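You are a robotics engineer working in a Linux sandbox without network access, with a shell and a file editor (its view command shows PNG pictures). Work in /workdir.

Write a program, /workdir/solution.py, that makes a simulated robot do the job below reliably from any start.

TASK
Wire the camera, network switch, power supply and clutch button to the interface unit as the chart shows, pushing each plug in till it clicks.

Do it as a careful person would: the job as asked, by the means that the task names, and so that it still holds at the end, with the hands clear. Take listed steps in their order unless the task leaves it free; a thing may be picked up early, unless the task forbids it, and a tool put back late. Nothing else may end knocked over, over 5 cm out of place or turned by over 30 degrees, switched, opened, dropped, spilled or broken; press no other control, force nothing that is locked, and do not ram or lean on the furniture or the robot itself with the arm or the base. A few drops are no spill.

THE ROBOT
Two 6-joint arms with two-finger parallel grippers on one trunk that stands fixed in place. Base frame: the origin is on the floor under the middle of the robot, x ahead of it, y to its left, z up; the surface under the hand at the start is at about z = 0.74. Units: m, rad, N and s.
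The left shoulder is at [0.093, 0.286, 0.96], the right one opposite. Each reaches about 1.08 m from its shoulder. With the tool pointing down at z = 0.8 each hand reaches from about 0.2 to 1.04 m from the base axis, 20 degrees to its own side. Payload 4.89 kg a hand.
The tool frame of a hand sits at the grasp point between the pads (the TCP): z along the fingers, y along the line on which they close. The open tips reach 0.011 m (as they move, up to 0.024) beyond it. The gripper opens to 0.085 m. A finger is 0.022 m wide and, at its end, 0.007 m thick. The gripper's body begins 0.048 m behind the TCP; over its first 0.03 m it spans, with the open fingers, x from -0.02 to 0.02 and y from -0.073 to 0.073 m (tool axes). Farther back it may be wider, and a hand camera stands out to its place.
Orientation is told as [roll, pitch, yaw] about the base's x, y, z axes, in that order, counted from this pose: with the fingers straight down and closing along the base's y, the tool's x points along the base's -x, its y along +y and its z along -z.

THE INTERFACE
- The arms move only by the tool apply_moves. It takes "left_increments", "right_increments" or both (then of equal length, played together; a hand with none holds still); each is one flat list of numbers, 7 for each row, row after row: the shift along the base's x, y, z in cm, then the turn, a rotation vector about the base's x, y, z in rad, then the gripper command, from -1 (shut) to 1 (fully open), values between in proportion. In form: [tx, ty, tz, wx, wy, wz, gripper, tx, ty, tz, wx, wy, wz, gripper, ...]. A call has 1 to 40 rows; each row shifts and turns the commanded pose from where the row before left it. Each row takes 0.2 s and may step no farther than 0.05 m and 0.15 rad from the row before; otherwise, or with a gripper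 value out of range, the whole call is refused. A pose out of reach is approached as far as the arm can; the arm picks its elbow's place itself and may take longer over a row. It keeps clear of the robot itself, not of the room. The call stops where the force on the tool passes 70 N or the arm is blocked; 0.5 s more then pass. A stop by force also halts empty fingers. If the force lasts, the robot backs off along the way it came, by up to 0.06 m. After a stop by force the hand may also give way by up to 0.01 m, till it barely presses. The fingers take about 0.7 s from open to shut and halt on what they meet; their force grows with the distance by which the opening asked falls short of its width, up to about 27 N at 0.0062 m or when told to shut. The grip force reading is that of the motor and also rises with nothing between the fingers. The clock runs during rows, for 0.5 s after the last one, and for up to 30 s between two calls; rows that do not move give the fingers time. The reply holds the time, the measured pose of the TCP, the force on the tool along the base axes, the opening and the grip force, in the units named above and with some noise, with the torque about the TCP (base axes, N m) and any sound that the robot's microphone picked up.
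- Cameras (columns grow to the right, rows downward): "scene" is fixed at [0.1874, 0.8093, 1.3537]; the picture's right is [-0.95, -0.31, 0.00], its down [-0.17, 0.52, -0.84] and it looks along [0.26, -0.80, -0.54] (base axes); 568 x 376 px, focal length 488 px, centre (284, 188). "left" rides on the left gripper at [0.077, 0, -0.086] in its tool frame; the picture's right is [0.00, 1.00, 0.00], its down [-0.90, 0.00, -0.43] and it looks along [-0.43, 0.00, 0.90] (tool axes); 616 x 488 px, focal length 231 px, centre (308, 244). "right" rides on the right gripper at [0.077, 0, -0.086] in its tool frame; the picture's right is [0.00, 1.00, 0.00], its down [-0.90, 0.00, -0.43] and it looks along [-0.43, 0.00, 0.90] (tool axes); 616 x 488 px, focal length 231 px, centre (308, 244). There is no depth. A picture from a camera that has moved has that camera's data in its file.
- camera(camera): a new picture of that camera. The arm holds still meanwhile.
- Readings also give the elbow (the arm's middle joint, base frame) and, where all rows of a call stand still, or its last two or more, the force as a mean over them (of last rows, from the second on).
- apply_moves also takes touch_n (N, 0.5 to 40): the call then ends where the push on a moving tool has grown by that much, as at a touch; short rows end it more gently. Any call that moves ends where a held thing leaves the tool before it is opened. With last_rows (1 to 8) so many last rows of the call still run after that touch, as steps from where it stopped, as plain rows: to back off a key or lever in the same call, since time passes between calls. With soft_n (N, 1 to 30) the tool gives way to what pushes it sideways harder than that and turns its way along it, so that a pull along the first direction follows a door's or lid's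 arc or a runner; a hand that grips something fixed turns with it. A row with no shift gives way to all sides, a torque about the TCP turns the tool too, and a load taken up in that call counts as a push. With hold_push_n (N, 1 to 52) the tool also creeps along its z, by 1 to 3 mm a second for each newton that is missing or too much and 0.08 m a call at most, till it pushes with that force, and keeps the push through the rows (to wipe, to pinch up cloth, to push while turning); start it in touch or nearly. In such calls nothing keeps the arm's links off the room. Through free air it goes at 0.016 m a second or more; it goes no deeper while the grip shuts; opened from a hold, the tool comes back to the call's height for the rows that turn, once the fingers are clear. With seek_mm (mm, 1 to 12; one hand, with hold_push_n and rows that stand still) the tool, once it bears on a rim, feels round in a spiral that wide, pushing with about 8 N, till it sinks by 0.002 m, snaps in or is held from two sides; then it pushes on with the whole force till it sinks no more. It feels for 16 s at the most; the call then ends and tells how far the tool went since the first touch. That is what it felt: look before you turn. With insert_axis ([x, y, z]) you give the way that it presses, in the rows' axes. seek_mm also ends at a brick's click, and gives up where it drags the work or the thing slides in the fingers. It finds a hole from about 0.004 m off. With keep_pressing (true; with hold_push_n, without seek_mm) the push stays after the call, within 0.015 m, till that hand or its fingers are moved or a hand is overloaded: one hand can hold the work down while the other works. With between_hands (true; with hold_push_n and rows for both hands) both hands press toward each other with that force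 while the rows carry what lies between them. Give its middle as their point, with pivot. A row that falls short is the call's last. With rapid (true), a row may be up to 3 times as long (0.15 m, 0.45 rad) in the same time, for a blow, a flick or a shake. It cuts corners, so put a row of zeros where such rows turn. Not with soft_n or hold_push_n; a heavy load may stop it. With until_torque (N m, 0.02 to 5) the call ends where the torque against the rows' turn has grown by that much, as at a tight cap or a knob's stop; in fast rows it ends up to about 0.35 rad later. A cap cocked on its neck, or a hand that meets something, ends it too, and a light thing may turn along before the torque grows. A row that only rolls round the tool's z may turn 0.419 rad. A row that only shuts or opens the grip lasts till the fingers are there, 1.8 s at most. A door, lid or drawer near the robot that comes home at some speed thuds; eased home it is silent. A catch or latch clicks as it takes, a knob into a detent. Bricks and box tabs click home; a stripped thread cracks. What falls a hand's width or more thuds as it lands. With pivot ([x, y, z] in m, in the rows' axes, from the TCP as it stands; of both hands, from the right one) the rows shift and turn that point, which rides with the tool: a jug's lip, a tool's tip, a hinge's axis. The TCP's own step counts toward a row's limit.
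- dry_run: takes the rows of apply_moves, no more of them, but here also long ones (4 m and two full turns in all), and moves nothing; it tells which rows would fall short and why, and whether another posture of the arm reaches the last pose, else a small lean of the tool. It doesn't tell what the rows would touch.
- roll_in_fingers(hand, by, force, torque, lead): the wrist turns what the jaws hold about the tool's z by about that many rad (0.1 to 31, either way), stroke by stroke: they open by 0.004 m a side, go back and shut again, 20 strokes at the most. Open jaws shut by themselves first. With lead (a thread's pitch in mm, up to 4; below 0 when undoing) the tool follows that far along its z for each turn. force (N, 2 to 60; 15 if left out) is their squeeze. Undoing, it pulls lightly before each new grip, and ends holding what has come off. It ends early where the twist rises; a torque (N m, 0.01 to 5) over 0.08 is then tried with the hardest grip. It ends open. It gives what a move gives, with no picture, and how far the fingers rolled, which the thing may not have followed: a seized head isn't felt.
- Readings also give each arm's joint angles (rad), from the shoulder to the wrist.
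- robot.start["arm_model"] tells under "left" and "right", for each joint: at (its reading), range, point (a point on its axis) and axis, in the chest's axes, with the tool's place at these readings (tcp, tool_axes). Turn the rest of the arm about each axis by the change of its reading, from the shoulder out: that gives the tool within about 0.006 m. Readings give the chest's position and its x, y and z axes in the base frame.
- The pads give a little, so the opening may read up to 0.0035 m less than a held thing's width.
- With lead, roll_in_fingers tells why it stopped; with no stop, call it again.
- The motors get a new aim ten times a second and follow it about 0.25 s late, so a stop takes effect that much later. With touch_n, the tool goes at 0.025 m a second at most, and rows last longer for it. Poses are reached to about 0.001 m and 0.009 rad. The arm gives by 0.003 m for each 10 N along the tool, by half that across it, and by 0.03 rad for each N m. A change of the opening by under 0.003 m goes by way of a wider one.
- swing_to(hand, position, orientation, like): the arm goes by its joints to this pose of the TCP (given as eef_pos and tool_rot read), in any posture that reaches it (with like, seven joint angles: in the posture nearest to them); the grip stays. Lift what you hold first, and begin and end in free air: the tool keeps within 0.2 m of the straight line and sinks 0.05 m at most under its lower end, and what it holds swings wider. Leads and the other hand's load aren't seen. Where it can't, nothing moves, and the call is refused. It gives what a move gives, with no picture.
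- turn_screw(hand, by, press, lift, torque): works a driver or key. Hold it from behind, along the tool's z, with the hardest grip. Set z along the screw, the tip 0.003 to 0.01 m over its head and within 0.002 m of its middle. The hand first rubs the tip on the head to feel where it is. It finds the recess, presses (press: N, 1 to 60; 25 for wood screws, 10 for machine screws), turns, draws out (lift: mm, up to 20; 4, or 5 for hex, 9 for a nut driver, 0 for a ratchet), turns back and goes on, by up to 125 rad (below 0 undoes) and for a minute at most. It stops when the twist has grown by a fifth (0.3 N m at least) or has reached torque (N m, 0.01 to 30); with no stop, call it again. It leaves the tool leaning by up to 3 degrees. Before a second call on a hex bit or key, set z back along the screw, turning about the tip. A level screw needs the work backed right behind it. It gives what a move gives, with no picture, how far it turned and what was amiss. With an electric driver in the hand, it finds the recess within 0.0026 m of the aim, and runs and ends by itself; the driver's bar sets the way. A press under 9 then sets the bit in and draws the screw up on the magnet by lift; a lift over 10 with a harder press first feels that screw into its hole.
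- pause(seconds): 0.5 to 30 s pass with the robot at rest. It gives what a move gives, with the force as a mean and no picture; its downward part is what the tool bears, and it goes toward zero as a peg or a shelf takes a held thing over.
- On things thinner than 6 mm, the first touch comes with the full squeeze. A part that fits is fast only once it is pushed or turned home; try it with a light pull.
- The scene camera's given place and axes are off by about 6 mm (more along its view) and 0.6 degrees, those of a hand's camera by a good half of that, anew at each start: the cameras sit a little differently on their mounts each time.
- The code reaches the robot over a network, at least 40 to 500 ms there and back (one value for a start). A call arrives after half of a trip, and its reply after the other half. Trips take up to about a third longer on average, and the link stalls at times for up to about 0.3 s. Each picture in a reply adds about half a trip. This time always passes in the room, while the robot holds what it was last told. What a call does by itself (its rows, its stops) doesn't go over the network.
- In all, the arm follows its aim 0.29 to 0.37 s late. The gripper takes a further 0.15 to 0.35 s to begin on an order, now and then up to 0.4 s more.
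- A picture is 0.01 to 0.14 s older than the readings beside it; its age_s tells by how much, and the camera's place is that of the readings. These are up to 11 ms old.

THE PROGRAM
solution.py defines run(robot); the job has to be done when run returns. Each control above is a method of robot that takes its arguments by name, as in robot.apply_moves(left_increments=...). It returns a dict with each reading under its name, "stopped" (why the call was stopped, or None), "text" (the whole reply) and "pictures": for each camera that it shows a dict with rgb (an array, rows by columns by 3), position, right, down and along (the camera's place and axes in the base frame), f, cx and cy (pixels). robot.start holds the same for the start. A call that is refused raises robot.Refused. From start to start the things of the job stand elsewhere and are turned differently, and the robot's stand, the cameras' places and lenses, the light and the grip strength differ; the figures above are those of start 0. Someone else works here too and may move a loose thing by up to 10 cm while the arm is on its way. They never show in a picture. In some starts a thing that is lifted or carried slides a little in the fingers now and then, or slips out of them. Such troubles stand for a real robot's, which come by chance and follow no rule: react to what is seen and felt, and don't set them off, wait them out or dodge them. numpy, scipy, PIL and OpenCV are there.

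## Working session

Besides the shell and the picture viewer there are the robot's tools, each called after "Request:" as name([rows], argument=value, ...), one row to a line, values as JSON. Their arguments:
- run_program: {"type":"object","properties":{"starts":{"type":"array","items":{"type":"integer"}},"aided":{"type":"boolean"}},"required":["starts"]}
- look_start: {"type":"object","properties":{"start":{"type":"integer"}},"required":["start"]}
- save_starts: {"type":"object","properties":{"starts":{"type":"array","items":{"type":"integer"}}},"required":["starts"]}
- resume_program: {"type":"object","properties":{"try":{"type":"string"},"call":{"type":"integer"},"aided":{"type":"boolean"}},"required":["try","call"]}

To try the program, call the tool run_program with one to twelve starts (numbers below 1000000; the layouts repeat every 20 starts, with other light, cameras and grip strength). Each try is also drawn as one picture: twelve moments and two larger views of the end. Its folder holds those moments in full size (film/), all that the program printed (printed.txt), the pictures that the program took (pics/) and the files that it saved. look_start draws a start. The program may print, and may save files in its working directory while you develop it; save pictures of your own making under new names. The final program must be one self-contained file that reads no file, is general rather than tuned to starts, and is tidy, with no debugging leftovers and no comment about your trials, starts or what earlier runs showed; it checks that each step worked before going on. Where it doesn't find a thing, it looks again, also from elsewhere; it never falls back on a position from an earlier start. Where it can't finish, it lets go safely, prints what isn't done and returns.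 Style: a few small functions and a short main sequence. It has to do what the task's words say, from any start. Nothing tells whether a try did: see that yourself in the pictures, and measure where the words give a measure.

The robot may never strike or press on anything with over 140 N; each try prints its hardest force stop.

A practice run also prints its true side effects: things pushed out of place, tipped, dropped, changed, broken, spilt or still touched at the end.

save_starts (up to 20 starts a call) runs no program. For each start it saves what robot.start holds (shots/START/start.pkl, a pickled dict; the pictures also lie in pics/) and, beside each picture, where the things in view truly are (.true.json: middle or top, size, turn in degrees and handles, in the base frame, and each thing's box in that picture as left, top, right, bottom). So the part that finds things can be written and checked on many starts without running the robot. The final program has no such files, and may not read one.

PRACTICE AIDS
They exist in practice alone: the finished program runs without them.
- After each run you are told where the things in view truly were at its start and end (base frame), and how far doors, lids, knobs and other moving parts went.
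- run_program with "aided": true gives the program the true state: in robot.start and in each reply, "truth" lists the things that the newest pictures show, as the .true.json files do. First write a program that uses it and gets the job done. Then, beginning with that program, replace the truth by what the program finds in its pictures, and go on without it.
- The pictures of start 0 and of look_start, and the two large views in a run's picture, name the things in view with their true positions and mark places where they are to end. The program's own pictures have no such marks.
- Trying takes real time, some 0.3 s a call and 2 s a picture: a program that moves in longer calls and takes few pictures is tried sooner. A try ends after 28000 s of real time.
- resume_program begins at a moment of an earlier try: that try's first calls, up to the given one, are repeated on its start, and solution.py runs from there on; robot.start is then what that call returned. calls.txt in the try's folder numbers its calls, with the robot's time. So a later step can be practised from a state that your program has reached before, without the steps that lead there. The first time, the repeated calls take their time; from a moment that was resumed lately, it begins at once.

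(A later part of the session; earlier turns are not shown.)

```bash
cd /workdir && sed -n 1,420p src/e_job.py
```

```text
# ---------------------------------------------------------------- the bench

def view_row(hand, middle, sign):
    """Views of the unit from several sides, and of the devices on this hand's side of it."""
    poses = (((-0.09, 0, 0.09), (0, 0.5, 0)),
             ((-0.075, 0, 0.06), (0.6, 0.5, 0)),
             ((-0.075, 0, 0.06), (0, 0.55, 0.5)),
             ((-0.075, 0, 0.06), (-0.6, 0.5, 0)),
             ((-0.075, 0, 0.06), (0, 0.55, -0.5)),
             ((-0.055, sign * 0.052, 0.035), (0, 0.2, 0)),
             ((-0.06, sign * 0.2, 0.045), (0, 0.3, 0)),
             ((-0.06, sign * 0.325, 0.045), (0, 0.3, 0)),
             ((-0.1, sign * 0.25, 0.08), (0, 0.5, 0)))
    hand.move(middle + [-0.1, sign * 0.05, 0.16], (0, 0.5, 0))
    views = [(hand.side, hand.look_from(middle + offset, angles)) for offset, angles in poses]
    hand.park()
    return views


def locate_sockets(hands):
    """Find all eight sockets and calibrate both hand cameras on them; None if one can't be found."""
    hands["left"].park()
    looks = (hands["right"].look_from(np.array([x, y, 0.94]), (0, 0.5, 0))
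             for x, y in ((0.45, -0.05), (0.4, 0.1), (0.5, -0.2), (0.36, -0.1), (0.5, 0.1)))
    sockets = next(filter(None, map(find_unit, looks)), None)
    if sockets is None:
        return None
    middle, views, mounts = np.mean(list(sockets.values()), 0), [], {side: np.zeros(6) for side in hands}
    for shift in ((0, 0, 0), (-0.015, 0.03, 0.01)):
        views += view_row(hands["right"], middle + shift, -1) + view_row(hands["left"], middle + shift, 1)
        beside = [view for _, view in views if abs(view.place[1] - middle[1]) > 0.15]
        for _ in range(4):
            known = adjust(views, sockets, mounts)
            for colour in DEVICE:
                if (colour, "device") not in known:
                    sockets.update(find_device(beside, colour, sockets[colour, "unit"]))
        log(mounts, np.array(list(sockets.values())).T)
        if len(known) == 2 * len(DEVICE):
            for side, hand in hands.items():
                hand.mount = mounts[side]
            return sockets
    return None


class Bench:
    """The hands, the sockets, which of these hold their plug, and the places where a grip has failed."""

    def __init__(self, hands, sockets):
        self.hands, self.sockets, self.seated, self.failed, self.overview = hands, sockets, set(), [], None
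        self.face_x, self.middle_y = np.mean(list(sockets.values()), 0)[:2]

    def hands_for(self, y):
        """Both hands in turn, first the one that is better placed for work at y; the other waits aside."""
        busy_left = self.hands["right"].parked - self.hands["left"].parked
        for side in ("left", "right") if y + 0.07 * busy_left > 0 else ("right", "left"):
            self.hands[OTHER[side]].park()
            yield self.hands[side]

    def look_from(self, place, angles):
        return next(self.hands_for(place[1])).look_from(np.array(place), angles, 0.085)

    def allows(self, grip):
        """Whether the grip is a new one and keeps the hand off the devices and the seated plugs."""
        x, y, z = grip.hand_points().T
        ahead, height = x - self.face_x, z - TABLE_Z
        post, button = (abs(y - self.sockets[colour, "device"][1]) < 0.045 for colour in ("blue", "green"))
        hits = (ahead > -0.004) & (height < np.select([post, button], [0.19, 0.097], 0.076))
        for key in self.seated:
            hits |= (ahead > -0.048) & (abs(y - self.sockets[key][1]) < 0.014) & (z < SOCKET_Z + 0.012)
        return not hits.any() and all(np.linalg.norm(grip.pad - pad) > 0.008 for pad in self.failed)

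    def toward(self, colour):
        """The side of the unit, 1 for left or -1 for right, on which this colour's device stands."""
        return np.sign(self.sockets[colour, "device"][1] - self.middle_y)

    def open_spot(self, colour):
        """A place for this lead's plugs on the table, in the gap between the leads that run left and right."""
        return np.array([max(self.face_x - 0.18, 0.325), self.middle_y + 0.075 * self.toward(colour), TABLE_Z])

    def off_table(self, points, clear):
        """How far the points lie outside the safe part of the table, which ends `clear` before the devices."""
        x, y = points[:, 0] - self.face_x, points[:, 1] - self.middle_y
        return np.max([x + clear, -0.23 - x, abs(y) - 0.36, 0 * x], 0)

    def tethered(self, colour, places, slack):
        """The places, drawn in to where this much cable reaches from the lead's seated plug, if it has one."""
        for tail in [self.sockets[key] - TAIL * X for key in self.seated if key[0] == colour]:
            places = [tail + (place - tail) * min(slack / np.linalg.norm(place - tail), 1) for place in places]
        return places

    def loose_plugs(self, view, colour, centre, radius):
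        plugs = find_plugs(view, colour, self.face_x, centre, radius)
        seated = [view.project(self.sockets[key] - BODY / 2 * X) for key in self.seated if key[0] == colour]
        return [plug for plug in plugs if all(np.linalg.norm(view.project(plug.middle) - s) > 15 for s in seated)]


def search(bench, colour, count):
    """Look over the table for that many loose plugs."""
    plugs = []
    for x, y, z in ((-0.12, 0, 0.22), (-0.1, -0.2, 0.2), (-0.1, 0.2, 0.21), (-0.22, 0, 0.2)):
        view = bench.look_from((bench.face_x + x, bench.middle_y + y, TABLE_Z + z), (0, 0, 0))
        bench.overview = view if not y else bench.overview
        for plug in sorted(bench.loose_plugs(view, colour, view.place, 0.4), key=lambda p: -p.match):
            if all(np.linalg.norm(plug.middle - known.middle) > 0.015 for known in plugs):
                plugs.append(plug)
                check('survey', plug)
        if len(plugs) >= count:
            break
    return plugs[:count]


def suits_unit(bench, plug):
    """How well a plug suits the unit's socket: best if its cable bends toward the device, so no loop forms."""
    bend = trace_cable(plug.view, plug, LENGTH[plug.colour] / 2 + 0.03)[-1][1] - plug.yaw
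    log('  bend', plug.middle, bend)
    return 10 * plug.middle[0] - bench.toward(plug.colour) * bend


def buried(bench, plug):
    """Whether a lead that is already wired runs across this plug or its half of the cable."""
    cable = [plug.middle] + [point for point, _ in trace_cable(plug.view, plug, LENGTH[plug.colour] / 2)]
    wired = np.max([plug.view.masks[colour] * ((colour, "device") in bench.seated) for colour in DEVICE], 0)
    return (plug.view.sample(ndimage.maximum_filter(wired, 7), np.array([cable])) > 0.7).any()


def look_down_on(bench, plug):
    """The plug as it shows from straight above, or None."""
    x, y, _ = plug.middle
    near_post = x > bench.face_x - 0.12 and y > bench.sockets["blue", "device"][1] - 0.13
    view = bench.look_from((x + 0.055, y, TABLE_Z + (0.22 if near_post else 0.14)), (0, -0.2, 0))
    plugs = bench.loose_plugs(view, plug.colour, plug.middle, 0.05)
    return min(plugs, key=lambda p: np.linalg.norm(p.middle - plug.middle), default=None)


def windings(yaw):
    """The wrist can come to a heading that is nearly backward by either way round."""
    return [yaw] if abs(yaw) < 2.2 else [yaw, yaw - np.copysign(2 * np.pi, yaw)]


# ---------------------------------------------------------------- freeing a plug

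def open_places(bench, plug):
    """Middles and yaws for laying this plug down afresh, with scores: best is open table, nearby and ahead."""
    clutter = Clutter(bench.overview, plug.colour)
    own = cKDTree([plug.tip, plug.front, plug.middle] + [point for point, _ in trace_cable(plug.view, plug, 0.08)])
    things = cKDTree(np.concatenate([clutter.foreign, clutter.things[own.query(clutter.things)[0] > 0.018]]))
    x, y, yaws = (part.ravel() for part in np.meshgrid(
        bench.face_x - np.arange(0.1, 0.235, 0.01), bench.middle_y + np.arange(-0.3, 0.3, 0.01), np.linspace(-1.6, 1.6, 9)))
    middles = np.stack([x, y, np.full_like(x, plug.middle[2])], 1)
    room = np.min([things.query(middles + s * heading(yaws), distance_upper_bound=0.04)[0] for s in (-0.025, 0, 0.015)], 0)
    steps, fresh = middles - plug.middle, cKDTree([plug.middle] + bench.failed).query(middles)[0] > 0.03
    home = bench.sockets[plug.colour, "device" if (plug.colour, "device") in bench.seated else "unit"]
    scores = (np.minimum(room, 0.035) + 0.02 * fresh - 0.07 * np.linalg.norm(steps, axis=1) + 0.04 * steps @ plug.ahead
              - 0.004 * abs(wrap(yaws - plug.yaw)) - 0.03 * np.linalg.norm(middles - home, axis=1)
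              - 0.3 * np.maximum(0.32 - x, 0))
    return middles, yaws, scores


def pinches(bench, clutter, point, yaw, rolls=()):
    """The free grips on a cable that has this heading at this point."""
    tilts = [(0, 0), (0.35, 0), (-0.35, 0)] + [(0, roll) for roll in rolls]
    for (lean, roll), facing in product(tilts, sorted((wrap(yaw), wrap(yaw + np.pi)), key=abs)):
        grip = Grip(point, (facing, lean, roll), 0.018, depth=0.004)
        if point[0] > bench.face_x - 0.295 and bench.allows(grip) and not clutter.hinders(grip, 0.008, 0):
            yield grip


def shifts(bench, plug):
    """Ways to lift the plug by its cable and set it down in the open: each a grip and two paths for the hand."""
    clutter, (middles, yaws, scores) = Clutter(plug.view, plug.colour), open_places(bench, plug)
    for k, (point, yaw) in list(enumerate(trace_cable(plug.view, plug, 0.17)))[::2]:
        loose = TAIL - BODY / 2 + 0.006 * k
        ends = (middles - loose * heading(yaws)) * [1, 1, 0] + point[2] * Z
        best = (scores - bench.off_table(ends, 0.06)).argmax()
        for grip in pinches(bench, clutter, point, yaw, () if k else (0.3, -0.3, 0.5, -0.5)):
            end = Grip(ends[best], grip.angles + [wrap(yaws[best] - yaw), 0, 0], grip.width, depth=0)
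            way, rise = heading(yaws[best]) * loose, (loose + 0.06) * Z
            path = [grip.place + rise, end.place + way + rise, end.place + 0.15 * way + (0.5 * loose + 0.01) * Z, end.place]
            path = bench.tethered(plug.colour, path, LENGTH[plug.colour] - loose - 0.11)
            if bench.allows(end):
                grip.note = k, middles[best], yaws[best]
                yield grip, list(zip(path, [grip.angles] + 3 * [end.angles])), []


def laying(top, way, length):
    """Places for a hand from which this length of lead hangs, to set it down and trail it off along `way`."""
    spot = np.array([*top[:2], TABLE_Z])
    return [spot + length * (np.sin(angle) * way + np.cos(angle) * Z) for angle in (0, 1.05, 1.4)]


def lifts(bench, plug):
    """Ways to lift a lead near its middle till it hangs free, and to lay it down with its plugs in the open."""
    half = LENGTH[plug.colour] / 2 - TAIL - PIN[plug.colour]
    spot = plug.middle - plug.ahead * half / 2
    for _ in range(2):
        view = bench.look_from((np.clip(spot[0], 0.33, bench.face_x - 0.12), spot[1], TABLE_Z + 0.22), (0, 0, 0))
        cable = trace_cable(view, plug, half + 0.13)
        spot = cable[min(int(half / 0.006), len(cable) - 1)][0] + 0.05 * plug.ahead
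    log('-- traced', len(cable), half / 0.006, spot)
    clutter, away = Clutter(view, plug.colour), -bench.toward(plug.colour) * Y
    spots = [(abs(0.006 * k - half), clutter.room(point), point, yaw) for k, (point, yaw) in enumerate(cable)][::2]
    spots = [spot for spot in spots if spot[0] < 0.13 and spot[1] > 0.022]
    for off, _, point, yaw in sorted(spots, key=lambda spot: spot[0] - 3 * min(spot[1], 0.045)):
        for grip in pinches(bench, clutter, point, yaw):
            hang = half + off + 0.075
            top = np.array([np.clip(point[0], 0.32, bench.face_x - 0.13), point[1], TABLE_Z + hang + 0.08])
            over = bench.open_spot(plug.colour) - 2 * off * away + (hang + 0.08) * Z
            grip.note = off
            yield grip, [(top, grip.angles)], [(place, (0, 0, 0)) for place in [over] + laying(over, away, hang)]


def reels(bench, key):
    """Ways to fetch a loose plug to open table by lifting the cable that runs to it from this socket."""
    colour, socket = key[0], bench.sockets[key]
    view = bench.look_from((bench.face_x - 0.13, socket[1], TABLE_Z + 0.24), (0, 0, 0))
    cable = trace_cable(view, Plug(colour, socket, np.eye(3)), LENGTH[colour] - 0.16)
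    clutter, away = Clutter(view, colour), -bench.toward(colour) * Y
    log('-- traced from socket', len(cable), cable[-1])
    for k in range(len(cable) - 1, 25, -2):
        (point, yaw), slack = cable[k], 0.006 * k - 0.025
        loose = LENGTH[colour] - slack - 0.08
        height = min(loose + 0.05, 0.9 * slack + 0.04)
        top = bench.open_spot(colour) + np.sqrt(max(loose ** 2 - height ** 2, 0)) * heading(yaw) + height * Z
        top[0] = min(top[0], bench.face_x)
        path = bench.tethered(colour, [top] + laying(bench.open_spot(colour), away, loose)[1:], slack)
        for grip in pinches(bench, clutter, point, yaw):
            grip.note = k
            yield grip, [(place, grip.angles) for place in path], []


def move_lead(bench, ways):
    """Pinch the cable and take it along the first of the ways that a hand can go; tells whether that worked."""
    ways = list(islice(ways, 40))
    for hand in bench.hands_for(np.mean([ways[0][0].pad[1], ways[0][1][-1][0][1]])) if ways else ():
        for grip, pulling, lowering in ways:
            if hand.reaches(grip.above, grip.pose, *pulling, *lowering):
                log('-- drag', hand.side, grip.pad, grip.angles, len(pulling), len(lowering), getattr(grip, 'note', ''))
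                hand.move(*grip.above, grip.width)
                moved = grip.take(hand) and hand.opening > 0.0005 and pull(hand, grip, pulling, lowering)
                log('-- moved', moved)
                snap()
                bench.failed.append(grip.pad)
                hand.let_go(grip.width)
                return moved
    log('-- no way', len(ways))
    return False


def pull(hand, grip, pulling, lowering):
    """Take the pinched cable along both paths; where it snags on the first, bring it back to the table."""
    hand.move(hand.place + 0.018 * Z, step=0.01)
    hand.follow(pulling, step=0.005, touch_n=4)
    moved = np.linalg.norm(hand.place - pulling[-1][0]) < 0.02 and (not lowering or hand.follow(lowering, step=0.015))
    if not moved and hand.place[2] > TABLE_Z + 0.1:
        hand.move(grip.place + 0.04 * Z, grip.angles, step=0.015)
    return moved


# ---------------------------------------------------------------- plugging in

HELD = np.array([0.002, 0.0005, 0.002, 0.01, 0.15, 0.02])
SEATED = np.array([0.004, 0.001, 0.0003, 0.01, 0.01, 0.03])


def body_grip(plug, lean, yaw=0.0, roll=0.0):
    """The grip on a plug's body; of the wrist's windings it takes the one nearest to `yaw`."""
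    angles = yaw + wrap(plug.yaw - yaw), lean, roll
    return Grip(plug.front - plug.ahead * PAD_BACK, angles, WIDTH[plug.colour] + 0.011)


def least_lean(key):
    """The hand must lean at least this much at a socket to keep off what stands over it."""
    return 0.25 if key == ("blue", "device") else -0.15


def choose_grip(bench, plug, key):
    """A hand and a grip on the plug's body that is free, within reach and fit for this socket, or None."""
    clutter, socket = Clutter(plug.view, plug.colour), Plug(plug.colour, bench.sockets[key], np.eye(3))
    grips = [body_grip(plug, lean, yaw) for yaw, lean in product(windings(plug.yaw), (0.1, 0.32, 0.45))
             if lean > least_lean(key)]
    log('   grips', [(bench.allows(grip), clutter.hinders(grip, WIDTH[plug.colour], PAD_BACK + 0.002)) for grip in grips])
    grips = [grip for grip in grips if bench.allows(grip) and not clutter.hinders(grip, WIDTH[plug.colour], PAD_BACK + 0.002)]
    for hand in bench.hands_for((plug.middle[1] + socket.front[1]) / 2) if grips else ():
        for grip in grips:
            seat = body_grip(socket, grip.angles[1])
            if hand.reaches(grip.above, grip.pose, grip.above, seat.above, seat.pose):
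                return hand, grip
    return None


def pick(bench, hand, plug, grip):
    """Take the plug; gives it as it sits in the tool's frame, or None."""
    hand.move(*grip.above, grip.width)
    seen = fit_plug([hand.look_from(grip.place + 0.05 * Z, grip.angles)], plug, LYING)
    check('close', seen)
    if seen.match < 0.4 or np.linalg.norm(seen.middle - plug.middle) > 0.005:
        bench.failed.append(grip.pad)
        return None
    seen, (yaw, lean, _) = seen if seen.match > 0.6 else plug, grip.angles
    grip = body_grip(seen, lean, yaw)
    taken = grip.take(hand)
    if taken and abs(hand.opening - WIDTH[plug.colour]) < 0.002:
        axes = hand.axes @ tool_axes(0, lean, 0).T
        held = Plug(plug.colour, seen.front - axes[:, 1] * ((seen.front - hand.place) @ axes[:, 1]), axes)
        return held.carried(hand.pose, (np.zeros(3), np.eye(3)))
    bench.failed.append(grip.pad)
    if taken and abs(hand.opening - THICK) < 0.002:     # a flat plug that stands on its edge: tip it over
        log('-- flip')
        lay_down(bench, hand, plug, grip, np.array([0.9, -0.9]) * (-1) ** len(bench.failed))
    else:
        hand.let_go(grip.width)
    return None


def carry(hand, goal, angles, height):
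    """Lift the plug, and take it at this height over the table to above the goal."""
    start, end = (np.array([*place[:2], TABLE_Z + height]) for place in (hand.place, goal))
    risen = 0.75 * start + 0.25 * end, 0.75 * hand.angles + 0.25 * np.array(angles)
    return hand.move(hand.place + 0.03 * Z, step=0.01) and hand.follow([risen, (end, angles)], step=0.025)


def as_held(hand, held):
    """The plug's tip in the tool's frame and the droop of its nose, as the camera shows them; None if it slid far."""
    expected = held.carried((np.zeros(3), np.eye(3)), hand.pose)
    seen = fit_plug([hand.look()], expected, HELD)
    check('carried', expected)
    check('fit', seen)
    slip, droop = np.linalg.norm(seen.tip - expected.tip), np.arcsin(expected.ahead[2]) - np.arcsin(seen.ahead[2])
    log('slip', slip, (seen.tip - expected.tip), droop)
    if seen.match < 0.7 or slip > 0.012 or abs(droop) > 0.4:
        return None
    droop *= abs(droop) > (0.07 if WIDTH[held.colour] == THICK else 0.15)
    return (seen.tip - hand.place) @ hand.axes if droop or slip > 0.0045 else held.tip, 1.3 * droop


def push_home(hand, key, socket, touch):
    """Push on from `touch`, where the tip meets the socket; feel for the hole, and tilt a plug that jams in it."""
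    hand.heard.discard("snap")
    hand.move(touch + 0.006 * X, step=0.002, touch_n=6)
    if hand.place[0] - touch[0] > 0.003 and "snap" not in hand.heard:
        hand.move(touch + (PIN[key[0]] + 0.009) * X, step=0.002, touch_n=17)
    if "snap" not in hand.heard:
        hand.move(rest=3, hold_push_n=18, seek_mm=5, insert_axis=[1, 0, 0])
    log('depth', hand.place - touch, hand.heard)
    for tilt in np.array([0.1, 0.1, -0.3]) * np.sign(hand.place[2] - touch[2]):
        if "snap" in hand.heard or hand.place[0] - touch[0] < 0.003:
            break
        tilt = max(tilt, least_lean(key) - hand.angles[1])
        hand.move(socket + turn(-tilt * Y) @ (hand.place - socket), hand.angles + [0, tilt, 0], step=0.005)
        hand.move(hand.place + 0.012 * X, step=0.002, touch_n=15)
        log('depth tilted', tilt, hand.place - touch, hand.heard)
    return "snap" in hand.heard


def insert(hand, held, key, socket):
    """Come down before the socket, check how the plug sits and push it in level; tells whether it clicked."""
    if not hand.move(socket - hand.axes @ held.tip - 0.03 * X - 0.008 * Z, step=0.02) or hand.opening < THICK - 0.003:
        return False
    sitting = as_held(hand, held)
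    if sitting is None:
        return False
    angles = 0, np.clip(hand.angles[1] + sitting[1], least_lean(key), 0.65), 0
    touch = socket - tool_axes(*angles) @ sitting[0]
    return hand.settle(touch - 0.005 * X, angles, 0.0008) and push_home(hand, key, socket, touch)


def lay_down(bench, hand, plug, grip, rolls=(0,)):
    """Lay the plug on open table if it is still in the fingers, or else where it was taken from."""
    hand.rise()
    if hand.opening > 0.002:
        middles, yaws, scores = open_places(bench, plug)
        axes = turn(yaws[scores.argmax()] * Z)
        lying = Plug(plug.colour, middles[scores.argmax()] + axes[:, 0] * BODY / 2, axes)
        ways = [body_grip(lying, grip.angles[1], 0, roll) for roll in rolls]
        grip = next((way for way in ways if bench.allows(way) and hand.reaches(way.above, way.pose)), grip)
        log('-- lay down', grip.pad, grip.angles)
        hand.move(*grip.above, step=0.025)
        hand.move(grip.place + 0.03 * Z, step=0.025)
        hand.move(grip.place + 0.001 * Z, step=0.004, touch_n=4)
    hand.let_go(grip.width)


def plug_in(bench, hand, grip, plug, key):
    socket, angles = bench.sockets[key], (0, grip.angles[1], 0)
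    height = 0.2 if any(colour == plug.colour for colour, _ in bench.seated) else 0.1
    held = pick(bench, hand, plug, grip)
    if held is None:
        hand.rise()
    elif carry(hand, socket - tool_axes(*angles) @ held.tip - 0.035 * X, angles, height) and insert(hand, held, key, socket):
        bench.seated.add(key)
        hand.let_go(grip.width)
    else:
        hand.move(hand.place - 0.025 * X * (hand.place[2] < TRAVEL_Z), step=0.01)
        lay_down(bench, hand, plug, grip)


def work_on(bench, plug, key):
    """Plug this end in, or else draw it clear; tells whether either could be tried."""
    plug = look_down_on(bench, plug)
    if plug is None:
        return False
    check('above', plug)
    choice = choose_grip(bench, plug, key)
    log('=====', key, 'BLOCKED' if choice is None else (choice[0].side, choice[1].angles))
    if choice is None:
        return move_lead(bench, shifts(bench, plug))
    plug_in(bench, *choice, plug, key)
    return True


def wire(bench, colour):
    """Plug in both ends of a lead, after lifting it out from under the leads that are wired."""
    lifted = False
    for _ in range(ATTEMPTS):
        keys = [(colour, end) for end in ("unit", "device") if (colour, end) not in bench.seated]
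        if not keys:
            return
        state(bench)
```

```bash
cd /workdir && sed -n 420,490p src/e_job.py; cat src/c_plugs.py; cat src/z_debug.py
```

```text
        state(bench)
        plugs = sorted(search(bench, colour, len(keys)), key=lambda plug: -suits_unit(bench, plug))
        log('===== found', colour, len(plugs), 'of', len(keys))
        if len(keys) == 2 and not lifted and any(buried(bench, plug) for plug in plugs):
            lifted = any(move_lead(bench, lifts(bench, plug)) for plug in plugs)
            if lifted:
                continue
        if not any(work_on(bench, plug, key) for plug, key in zip(plugs, keys)):
            seated = [key for key in bench.seated if key[0] == colour]
            ways = [reels(bench, key) for key in seated] or [lifts(bench, plug) for plug in plugs]
            any(move_lead(bench, way) for way in ways)


def press_in(bench, plug, key):
    """Push a plug that has crept out of its socket home again."""
    hand, grip = next(bench.hands_for(plug.middle[1])), body_grip(plug, 0.32)
    log('-- reseat', key)
    hand.move(*grip.above, grip.width)
    if grip.take(hand):
        push_home(hand, key, bench.sockets[key], hand.place + bench.sockets[key] - plug.tip)
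    hand.let_go(grip.width)


def inspect(bench):
    """Look at the seated plugs, strike off those that are gone, and press in loose ones; tells whether all sit."""
    loose = []
    for y in bench.middle_y + np.array([-0.25, 0, 0.25]):
        view = bench.look_from((bench.face_x + 0.03, y, TABLE_Z + 0.235), (0, -0.2, 0))
        for key in [key for key in bench.seated if abs(bench.sockets[key][1] - y) < 0.125]:
            seen = fit_plug([view], Plug(key[0], bench.sockets[key], np.eye(3)), SEATED)
            log('inspect', key, round(seen.match, 2), (seen.front - bench.sockets[key]) * 1000)
            if seen.match < 0.6:
                bench.seated.remove(key)
            elif seen.front[0] < bench.sockets[key][0] - 0.004:
                loose.append((seen, key))
    for plug, key in loose:
        press_in(bench, plug, key)
    return len(bench.seated) == len(bench.sockets) and not loose


ATTEMPTS = 10


def wire_all(bench):
    """Wire every lead, the inner one of each side first; gives the sockets that are left without a plug."""
    for _ in range(3):
        for colour in DEVICE:
            wire(bench, colour)
        if inspect(bench):
            break
    return set(bench.sockets) - bench.seated


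def run(robot):
    hands = {side: Hand(robot, side) for side in OTHER}
    sockets = locate_sockets(hands)
    empty = wire_all(Bench(hands, sockets)) if sockets else ()
    for hand in hands.values():
        hand.park()
    if not sockets:
        print("Not done: the sockets could not be found, so nothing is wired.")
    for colour, end in empty:
        print(f"Not done: the {colour} lead is not plugged into the {'interface unit' if end == 'unit' else DEVICE[colour]}.")

# ---------------------------------------------------------------- plugs

class Plug:
    """A plug's pose: the middle of its body's front face, and its axes (ahead, left, up) as columns."""

    def __init__(self, colour, front, axes, match=0.0):
        self.colour, self.front, self.axes, self.match = colour, front, axes, match
        self.ahead = axes[:, 0]
        self.middle = front - self.ahead * BODY / 2
        self.tip = front + self.ahead * PIN[colour]
        self.yaw = np.arctan2(self.ahead[1], self.ahead[0])

    def shifted(self, change):
        """The plug moved along its own axes by change[:3] and turned about its middle by change[3:6]."""
        axes = self.axes @ turn(change[3:6])
        return Plug(self.colour, self.middle + self.axes @ change[:3] + axes[:, 0] * BODY / 2, axes)

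    def carried(self, old, new):
        """The plug after a hand that holds it went from the pose `old` to `new`."""
        rotation = new[1] @ old[1].T
        return Plug(self.colour, new[0] + rotation @ (self.front - old[0]), rotation @ self.axes)

    def parts(self):
        """Corner points of the body, the strain relief, the metal end and the space of the cable."""
        ring = np.exp(2j * np.pi * np.arange(16) / 16)
        round_plug = WIDTH[self.colour] == THICK
        box = np.array([a * y + 1j * b * z for a in (-1, 1) for b in (-1, 1) for y, z in ((9, 6), (8, 7))]) / 1000
        body = ring * THICK / 2 if round_plug else box
        pin = ring * 0.003 if round_plug else box * 0.65
        shapes = (((0, body), (-BODY, body)),
                  ((-BODY, ring * 0.004), (-BODY - RELIEF, ring * 0.0027)),
                  ((0, pin), (PIN[self.colour], pin)),
                  ((-BODY - RELIEF, ring * 0.004), (-BODY - 0.03, ring * 0.012)))
        return [self.front + np.concatenate([np.stack([x + 0 * c.real, c.real, c.imag], 1) for x, c in shape])
                @ self.axes.T for shape in shapes]


def depth_inside(corners, pixels):
    """How many pixels deep each pixel lies in the convex hull of the corners; below 0 outside it."""
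    hull = corners[cv2.convexHull(np.float32(corners), returnPoints=False).ravel()]
    edges = np.roll(hull, -1, 0) - hull
    normals = edges[:, ::-1] * [-1, 1] / (np.linalg.norm(edges, axis=1, keepdims=True) + 1e-9)
    return (pixels @ normals.T - (hull * normals).sum(1)).min(1)


def outline_pixels(view, plug, cover, margin):
    """The pixels on and round the plug that nothing else may hide, and how much of each has its colour."""
    body, relief, pin, cable = (view.project(part) for part in plug.parts())
    both = np.concatenate([body, relief])
    low = np.clip(both.min(0) - margin, 0, cover.shape[::-1]).astype(int)
    high = np.clip(both.max(0) + margin + 1, 0, cover.shape[::-1]).astype(int)
    pixels = np.mgrid[low[0]:high[0], low[1]:high[1]].reshape(2, -1).T
    depth = np.maximum(depth_inside(body, pixels), depth_inside(relief, pixels))
    hidden = ndimage.binary_dilation(view.others(plug.colour) > 0.5, iterations=2)[pixels[:, 1], pixels[:, 0]]
    hidden |= (depth_inside(cable, pixels) > 0) & (depth < 1)
    if (view.place - plug.front) @ plug.ahead > 0:
        hidden |= depth_inside(pin, pixels) > -1
    pixels = pixels[(depth > -margin) & ~hidden]
    return pixels.astype(float), cover[pixels[:, 1], pixels[:, 0]]


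def fit_plug(views, plug, spread):
    """Move the plug till its outline fits the views; `spread` is how far each of its six ways may be off."""
    covers = [view.coverage(plug.colour) for view in views]
    change = np.zeros(6)

    def drawn(v, softness):
        body, relief = plug.shifted(v).parts()[:2]
        depth = [np.maximum(depth_inside(view.project(body), pixels), depth_inside(view.project(relief), pixels))
                 for view, (pixels, _) in zip(views, samples)]
        return 0.5 + 0.5 * np.tanh(np.concatenate(depth) / softness)

    for margin, softness in ((8, 2.0), (4, 0.9)):
        samples = [outline_pixels(view, plug.shifted(change), cover, margin) for view, cover in zip(views, covers)]
        seen = np.concatenate([values for _, values in samples])
        if seen.sum() < 30:
            return plug.shifted(change)
        change = least_squares(lambda v: np.concatenate([0.6 * (drawn(v, softness) - seen), v / spread]),
                               change, x_scale=spread, max_nfev=15, ftol=1e-3).x
    fitted, model = plug.shifted(change), drawn(change, softness)
    fitted.match = np.minimum(model, seen).sum() / np.maximum(model, seen).sum()
    return fitted


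LYING = np.array([0.005, 0.005, 0.0002, 0.02, 0.01, 0.3])


def plug_templates(colour):
    """Seen from above at 1 mm a pixel, pointing down the rows: weights for the lead's colour and for metal."""
    along, across = np.mgrid[-36:37, -36:37]
    across, half = abs(across), WIDTH[colour] * 500
    zones = (((abs(along) <= 14) & (across < half), 1.0),
             ((along < -16) & (along > -30) & (across < 3), 0.25),
             ((abs(along) <= 14) & (across > half + 3) & (across < half + 8), -0.5),
             ((along < -20) & (along > -28) & (across > 6) & (across < 11), -0.15),
             ((along > 19) & (along < 28) & (across < half), -0.35))
    pin = (along > 16) & (along < 15 + PIN[colour] * 1000) & (across < half - 3)
    return np.float32(sum(zone * weight / zone.sum() for zone, weight in zones)), np.float32(0.25 * pin / pin.sum())


def find_plugs(view, colour, face_x, centre, radius):
    """The plugs of this colour that lie on the table in front of the devices, within `radius` of `centre`."""
    xs = np.arange(max(centre[0] - radius, face_x - 0.4), min(centre[0] + radius, face_x + 0.03), 0.001)
    ys = centre[1] + np.arange(-radius, radius, 0.001)
    table = grid((TABLE_Z + THICK / 2) * Z, X, xs, Y, ys)
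    own, metal = view.sample(view.masks[colour], table), view.sample(view.masks["metal"], table)
    own += 0.4 * view.sample(view.others(colour), table) * ndimage.maximum_filter(own, 9)
    own[xs > face_x] = 0
    templates, scores = plug_templates(colour), []
    for degrees in range(0, 360, 10):
        kernels = (cv2.warpAffine(t, cv2.getRotationMatrix2D((36, 36), degrees, 1), t.shape) for t in templates)
        scores.append(sum(cv2.filter2D(image, -1, kernel, borderType=cv2.BORDER_CONSTANT)
                          for image, kernel in zip((own, metal), kernels)))
    best, angle, plugs = np.max(scores, 0), np.argmax(scores, 0), []
    for _ in range(4):
        i, j = np.unravel_index(best.argmax(), best.shape)
        if best[i, j] < 0.75:
            break
        axes = turn(np.radians(10 * angle[i, j]) * Z)
        plugs.append(fit_plug([view], Plug(colour, table[i, j] + axes[:, 0] * BODY / 2, axes), LYING))
        offset = (table - table[i, j]) @ axes
        best[(abs(offset[..., 0] + 0.005) < 0.033) & (abs(offset[..., 1]) < 0.012)] = 0
    for plug in plugs:
        plug.view = view
    return [plug for plug in plugs if plug.match > 0.6]


def trace_cable(view, plug, length):
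    """Points 6 mm apart along a plug's cable on the table, each with the heading that leads back to the plug."""
    image = np.maximum(view.strands(plug.colour), 0.5 * view.others(plug.colour))
    ray = plug.front - plug.ahead * TAIL - view.place
    point, yaw = view.place + ray * (TABLE_Z + 0.003 - view.place[2]) / ray[2], plug.yaw
    bends, reach, cable = np.linspace(-1.2, 1.2, 49), np.arange(2, 16)[:, None] * 0.001, []
    for _ in range(int(length / 0.006)):
        cable.append((point, yaw))
        scores = view.sample(image, point - heading(yaw + bends)[:, None] * reach).mean(1) - 0.2 * abs(bends)
        if scores.max() < 0.3:
            break
        yaw = yaw + bends[scores.argmax()]
        point = point - 0.006 * heading(yaw)
    return cable


class Clutter:
    """What lies on the table below a camera: points of other leads, and of all that isn't seen to be bare table."""

    def __init__(self, view, colour):
        steps = np.arange(-0.4, 0.4, 0.0015)
        table = grid(np.array([*view.place[:2], TABLE_Z + 0.005]), X, steps, Y, steps)
        self.foreign = table[view.sample(view.others(colour), table) > 0.5]
        self.things = table[view.sample(1 - view.not_table(), table) < 0.5]

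    def hinders(self, grip, held_width, ahead):
        """Whether a finger would land on something, or another lead crosses up to `ahead` of the pads' middle."""
        outer, count = grip.width / 2 + FINGER_THICK + 0.0015, 0
        for points, front, inner in ((self.foreign, ahead, 0), (self.things, FINGER_HALF, held_width / 2 + 0.004)):
            along, across, _ = ((points - grip.pad) @ turn(grip.angles[0] * Z)).T
            beside = (abs(along) < FINGER_HALF + 0.002) & (abs(across) < outer)
            before = (along > 0) & (along < front) & (abs(across) < held_width / 2)
            count += ((beside | before) & (abs(across) >= inner)).sum()
        return count > 3

    def room(self, point):
        """How far the nearest other lead is from this point."""
        return np.linalg.norm(self.foreign - point, axis=1).min(initial=1)


# ==== DEBUG
import time, pickle
np.set_printoptions(precision=4, suppress=True, linewidth=200)
_LOG = open('log.txt', 'w'); _T = {'t0': time.time(), 'n': 0, 'time': 0}
def log(*a):
    print(*a, file=_LOG, flush=True)
def check(tag, plug):
    ts = [t for t in (_T.get('truth') or []) if t['name'] == plug.colour + ' plug']
    mid = plug.front + plug.ahead * (PIN[plug.colour] - 0.04) / 2
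    txt = f"  ?{tag} {plug.colour} at {np.round(mid,4)} yaw {np.degrees(plug.yaw):.0f} pitch {np.degrees(np.arcsin(plug.ahead[2])):.1f} m {plug.match:.2f}"
    if ts:
        t = min(ts, key=lambda t: np.linalg.norm(t['centre'] - mid))
        txt += f" ERR {np.round((mid - t['centre']) @ turn(plug.yaw*Z) * 1000, 1)} yaw {(np.degrees(plug.yaw) - 90 - t['yaw'] + 180) % 360 - 180:.0f} true tilt {t.get('tilt')} z {t.get('foot_top_z')}"
    log(txt)
def state(bench):
    log('STATE', _T['n'], repr(dict(sockets={k: v.round(5).tolist() for k, v in bench.sockets.items()}, mounts={k: h.mount.round(5).tolist() for k, h in bench.hands.items()}, seated=bench.seated, parked={k: h.parked for k, h in bench.hands.items()})))
def snap():
    _T['robot'].camera(camera='scene')
def restore(robot, st):
    hands = {side: Hand(robot, side) for side in ("left", "right")}
    for k, h in hands.items():
        h.mount = np.array(st['mounts'][k]); h.parked = st['parked'][k]
    bench = Bench(hands, {k: np.array(v) for k, v in st['sockets'].items()}); bench.seated = set(st['seated'])
    return bench
class _Spy:
    def __init__(s, robot):
        s.robot = robot; s.Refused = robot.Refused
        s.start = robot.start if 'left_eef_pos' in robot.start else robot.pause(seconds=0.5)
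    def __getattr__(s, name):
        def call(**kw):
            r = getattr(s.robot, name)(**kw); _T['n'] += 1
            if name == 'camera':
                t = r.get('truth'); _T['truth'] = t['things'] if isinstance(t, dict) else t
                _T['pic'] = _T.get('pic', 0) + 1
                log(f"#{_T['n']} PIC{_T['pic']} {kw['camera']}")
            elif name == 'apply_moves':
                sd = 'left' if 'left_increments' in kw else 'right'
                opts = {k: v for k, v in kw.items() if 'increments' not in k}
                notes = [l[:110] for l in r['text'].split('\n') if l.startswith(('heard', 'stopped', 'the ', sd + ' hand'))]
                log(f"#{_T['n']} t{r['time_s']:.0f}/{time.time()-_T['t0']:.0f} {sd[0]} n{len(kw[sd+'_increments'])//7}", r[sd+'_eef_pos'], r[sd+'_tool_rot'], 'F', r.get(sd+'_mean force', r[sd+'_contact_force']), 'op', r[sd+'_opening'], opts or '', *notes)
            elif name == 'dry_run' and 'short' in r['text']:
                log(f"#{_T['n']} dry", r['text'][:100].replace('would fall short', ''))
            return r
        return call
_run = run
def run(robot):
    _T['robot'] = _Spy(robot)
    _run(_T['robot'])
```

```bash
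cd /workdir && cat src/b_sockets.py; ls runs | tail -30; python3 tools/brief.py 021; cat tools/ed.py tools/res.sh tools/ev.sh
```

```text
# ---------------------------------------------------------------- sockets

def frame_colour(rgb, colour):
    """How strongly each pixel has the colour of a socket's frame."""
    r, g, b = np.moveaxis(rgb, -1, 0)
    if colour == "red":
        return r - np.maximum(g, b) - np.maximum(g - b, 0)
    if colour == "green":
        return g - np.maximum(r, b)
    return b - np.maximum(r, g) if colour == "blue" else np.minimum(r, g) - b


def frame_scores(view, colour, xs, ys):
    """For a socket at each x and y (1 mm apart): the contrast of its frame, of which one side may be hidden."""
    image = frame_colour(view.rgb, colour)
    scores = []
    for x in xs:
        face = view.sample(image, grid(x * X + SOCKET_Z * Z, Z, np.arange(-22, 23) * 0.001, Y, ys))
        sides = []
        for axis, size, half in ((0, (21, 3), 11), (1, (3, 17), 14)):
            line = cv2.blur(face, size)
            ridge = line - np.maximum(np.roll(line, 4, axis), np.roll(line, -4, axis))
            ridge = ndimage.maximum_filter1d(ridge, 3, axis)
            sides += [np.roll(ridge, half, axis), np.roll(ridge, -half, axis)]
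        scores.append(np.sort(np.maximum(sides, 0), 0)[:2].mean(0)[18:27].max(0))
    return np.array(scores)


def find_unit(view):
    """Rough places of the four sockets of the interface unit, or None."""
    xs, ys = np.arange(0.38, 0.85, 0.004), view.place[1] + np.arange(-400, 400) * 0.001
    scores = [np.roll(ndimage.maximum_filter1d(frame_scores(view, colour, xs, ys), 5, 1),
                      -round(k * UNIT_PITCH * 1000), 1) for k, colour in enumerate(UNIT_ORDER)]
    scores = np.sqrt(np.clip(scores, 0, 25))
    i, j = np.unravel_index(scores.sum(0).argmax(), scores.shape[1:])
    if np.sort(scores[:, i, j])[1] < 1.7:
        return None
    return {(colour, "unit"): np.array([xs[i], ys[j] + k * UNIT_PITCH, SOCKET_Z])
            for k, colour in enumerate(UNIT_ORDER)}


def find_device(views, colour, unit_socket):
    """Rough place of the other socket of this colour, in line with the unit's; empty if it doesn't show."""
    best, found, xs = 4, {}, unit_socket[0] + np.array([-0.003, 0, 0.003])
    for view in views:
        ys = view.place[1] + np.arange(-120, 120) * 0.001
        scores = ndimage.uniform_filter(frame_scores(view, colour, xs, ys), 3) * (abs(ys - unit_socket[1]) > 0.08)
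        i, j = np.unravel_index(scores.argmax(), scores.shape)
        if scores[i, j] > best:
            best, found = scores[i, j], {(colour, "device"): np.array([xs[i], ys[j], SOCKET_Z])}
    return found


def line_middle(profile, steps, near, reach):
    """Where a bright line crosses the profile within `reach` of `near`, or None."""
    wide = abs(steps - near) < reach + 0.003
    profile, steps = profile[wide], steps[wide]
    peak = np.where(abs(steps - near) < reach, profile, -np.inf).argmax()
    close = abs(steps - steps[peak]) < 0.0035
    floor = max(profile[close][0], profile[close][-1])
    if profile[peak] - floor < 5:
        return None
    weight = np.maximum(profile - floor - 0.3 * (profile[peak] - floor), 0) * close
    return weight @ steps / weight.sum()


def frame_pixel(view, colour, place):
    """The pixel of the middle of the frame near `place`, or None; a lead may hide its lower side."""
    to_camera = view.place - place
    if -to_camera[0] < 0.4 * np.linalg.norm(to_camera) or np.linalg.norm(to_camera) > 0.33:
        return None
    image, steps = frame_colour(view.rgb, colour), np.arange(-120, 121) * 0.0002
    for reach in (0.006, 0.002):
        face = view.sample(image, grid(place, Z, steps, Y, steps))
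        profiles = face[abs(steps) < 0.007].mean(0), face[:, abs(steps) < 0.009].mean(1)
        for profile, half, axis in zip(profiles, FRAME_HALF, (Y, Z)):
            low, high = (line_middle(profile, steps, s * half, reach) for s in (-1, 1))
            if high is None:
                return None
            if low is None or abs(high - low - 2 * half) > 0.0018:
                if axis is Y:
                    return None
                low = high - 2 * half
            place = place + axis * (low + high) / 2
    return view.project(place)


def adjust(views, sockets, mounts):
    """Fit the sockets' places and both cameras' mounts to the views; gives the sockets that were seen well."""
    seen = [(side, view, key, frame_pixel(view.remount(mounts[side]), key[0], place))
            for side, view in views for key, place in sockets.items()]
    seen = [s for s in seen if s[3] is not None]
    first = np.array(list(sockets.values()))

    def unpack(v):
        return dict(zip(mounts, v[:12].reshape(2, 6))), dict(zip(sockets, first + v[12:].reshape(-1, 3)))

    def misfit(v):
        mount, place = unpack(v)
        for side, view in views:
            view.remount(mount[side])
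        pixels = [(view.project(place[key]) - pixel) / 0.25 for _, view, key, pixel in seen]
        heights = np.array([p[2] for p in place.values()])
        return np.concatenate(pixels + [v[:12] / np.tile([0.004] * 3 + [0.008] * 3, 2), v[12:] / 0.03,
                                        (heights - heights.mean()) / 0.0003])

    fit = least_squares(misfit, np.zeros(12 + first.size), loss="soft_l1", x_scale=0.001)
    for old, new in zip((mounts, sockets), unpack(fit.x)):
        old.update(new)
    errors = np.linalg.norm(fit.fun[:2 * len(seen)].reshape(-1, 2), axis=1)
    good = [key for (_, _, key, _), error in zip(seen, errors) if error < 4]
    log('sightings', len(seen), np.sort(errors)[[len(seen) // 2, -2, -1]], [good.count(k) for k in sockets])
    return {key for key in sockets if good.count(key) >= 2}

017_start4
017_start6
017_start7
017_start8
018_start0
018_start10
018_start11
018_start12
018_start13
018_start14
018_start15
018_start17
018_start2
018_start4
018_start5
018_start9
019_start5
020_start5
021_start21
021_start22
021_start23
021_start25
021_start26
021_start27
021_start28
021_start31
021_start32
021_start36
021_start38
021_start39
21 |Y: Bu21 d Pu24 ok Pd28 ok |B: Pu32 ok Pd36 ok |R: Pu40 ok Pd44 ok |G: L Pu52 ok Pd56 ok
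22 |Y: Pu21 ok Pd25 ok |B: L Bu33 d Bu36 d Pu39 ok Pd43 ok |R: L Pu51 ok Pd55 ok |G: L Pu63 ok Pd67 ok
23 |Y: Pu21 ok Pd25 ok |B: Pu29 ok Pd33 ok |R: L Pu41 ok Pd45 ok |G: L Pu53 ok Pd57 ok
25 |Y: Pu21 ok Pd25 ok |B: Pu29 ok lost35 R Pd39 ok |R: L Pu47 ok Pd51 ok |G: L Pu59 ok Pd63 ok
26 OOR#21 |Y: Pu21 ok Bd25 d Bd28 d Bd31 d Pd34 x tx tx tx Pd38 Bd41 d Pd44 x tx tx tok |B: Pu48 ok Pd52 ok |R: Pu56 ok Bd60 d Pd63 ok |G: L Bu71 d Pu74 ok Pd78 ok
27 |Y: Pu21 ok Pd25 ok |B: Bu29 d Bu32 d Pu35 ok Pd39 ok |R: L Pu47 ok Pd51 ok |G: L Pu59 ok Pd63 ok
28 |Y: Bu21 d Bu24 d Pu27 ok Pd31 ok |B: Pu35 ok Bd39 d Pd42 ok |R: L0 L Pu52 ok Pd56 ok |G: L Pu64 x tx tok Pd68 ok
31 |Y: Bu21 d Pu24 ok Pd28 ok |B: L Pu36 ok Bd40 d Pd43 ok |R: Pu47 ok Pd51 ok |G: L Bu59 d Bu62 d Pu65 ok Pd69 ok
32 |Y: Bu21 d Bu24 STOP#76 d! Pd26 ok Bu30 d Bu33 d Pu36 Bu39 d Bu42 d Bu45 d Pu48 Bu51 d |B: Pu54 ok Pd58 ok |R: L Pu66 ok Pd70 ok |G: L Bu78 d Bu81 d Pu84 ok Bd88 d Pd91 ok |Y: Pu98 Bu101 d Pu104 Bu107 d Pu110 Bu113 d Pu116 Bu119 d Pu122 Bu125 d Bu131 d Bu134 d Bu137 d0 R! Bu141 d0 R! Bu145 d0 R! Bu149 d0 R! Bu153 d0 R Bu157 d Pu160 ok
36 OOR#21 |Y: Bu21 d Bu24 d Pu27 x tx tx tx Bu31 d Bu34 d Pu37 ok Pd41 Bd44 d Pd47 FLIP Bd50 d |B: Bu53 d Pu56 ok Pd60 ok |R: L Pu68 ok Pd72 ok |G: L Bu80 d Pu83 ok Pd87 ok |Y: Bd94 d Pd97 Bd100 d Pd103 Bd106 d Pd109 Bd112 d Pd115 ok
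38 |Y: Pu21 ok Bd25 d Bd28 d Bd31 d Bd34 d Pd37 ok |B: Pu41 Bu44 d Pu47 ok Pd51 ok |R: L Pu59 ok Bd63 d Pd66 ok |G: L Pu74 ok Pd78 ok
39 |Y: Pu21 ok Bd25 d Pd28 ok |B: Pu32 ok Pd36 ok |R: L Pu44 ok Pd48 ok |G: L Bu56 d Pu59 ok Pd63 ok
def sub(path, old, new):
    path = '/workdir/src/' + path + '.py'
    s = open(path).read(); assert s.count(old) == 1, (path, old[:60], s.count(old)); open(path, 'w').write(s.replace(old, new))
def between(path, a, b, new):
    path = '/workdir/src/' + path + '.py'
    s = open(path).read(); i = s.index(a); j = s.index(b, i) if b else len(s); open(path, 'w').write(s[:i] + new + s[j:])
A, B, C, D, J = 'a_head', 'b_sockets', 'c_plugs', 'd_hand', 'e_job'
#!/bin/bash
# tools/res.sh RUN CALL colours... : builds solution.py that resumes from the STATE logged at that call
cd /workdir; run=$1; call=$2; shift; shift
st=$(grep -m1 "^STATE $call " runs/$run/log.txt | cut -d' ' -f3-)
cat > /tmp/extra.py <<EOF
def run(robot):
    _T['robot'] = _Spy(robot)
    bench = restore(_T['robot'], $st)
    for colour in "$*".split():
        wire(bench, colour)
    print("Not plugged:", set(bench.sockets) - bench.seated)
EOF
./build.sh /tmp/extra.py
#!/bin/bash
# events of a run
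grep -E "=====|^-- |^depth|^inspect|PIC|left the tool|pop|out of reach|!!" runs/$1/log.txt | awk '/PIC/{p=$2; next} {print p, substr($0,1,115)}' | sed -e 's/array//g' -e 's/  */ /g' | sed -n "${2:-1},${3:-400}p"
```

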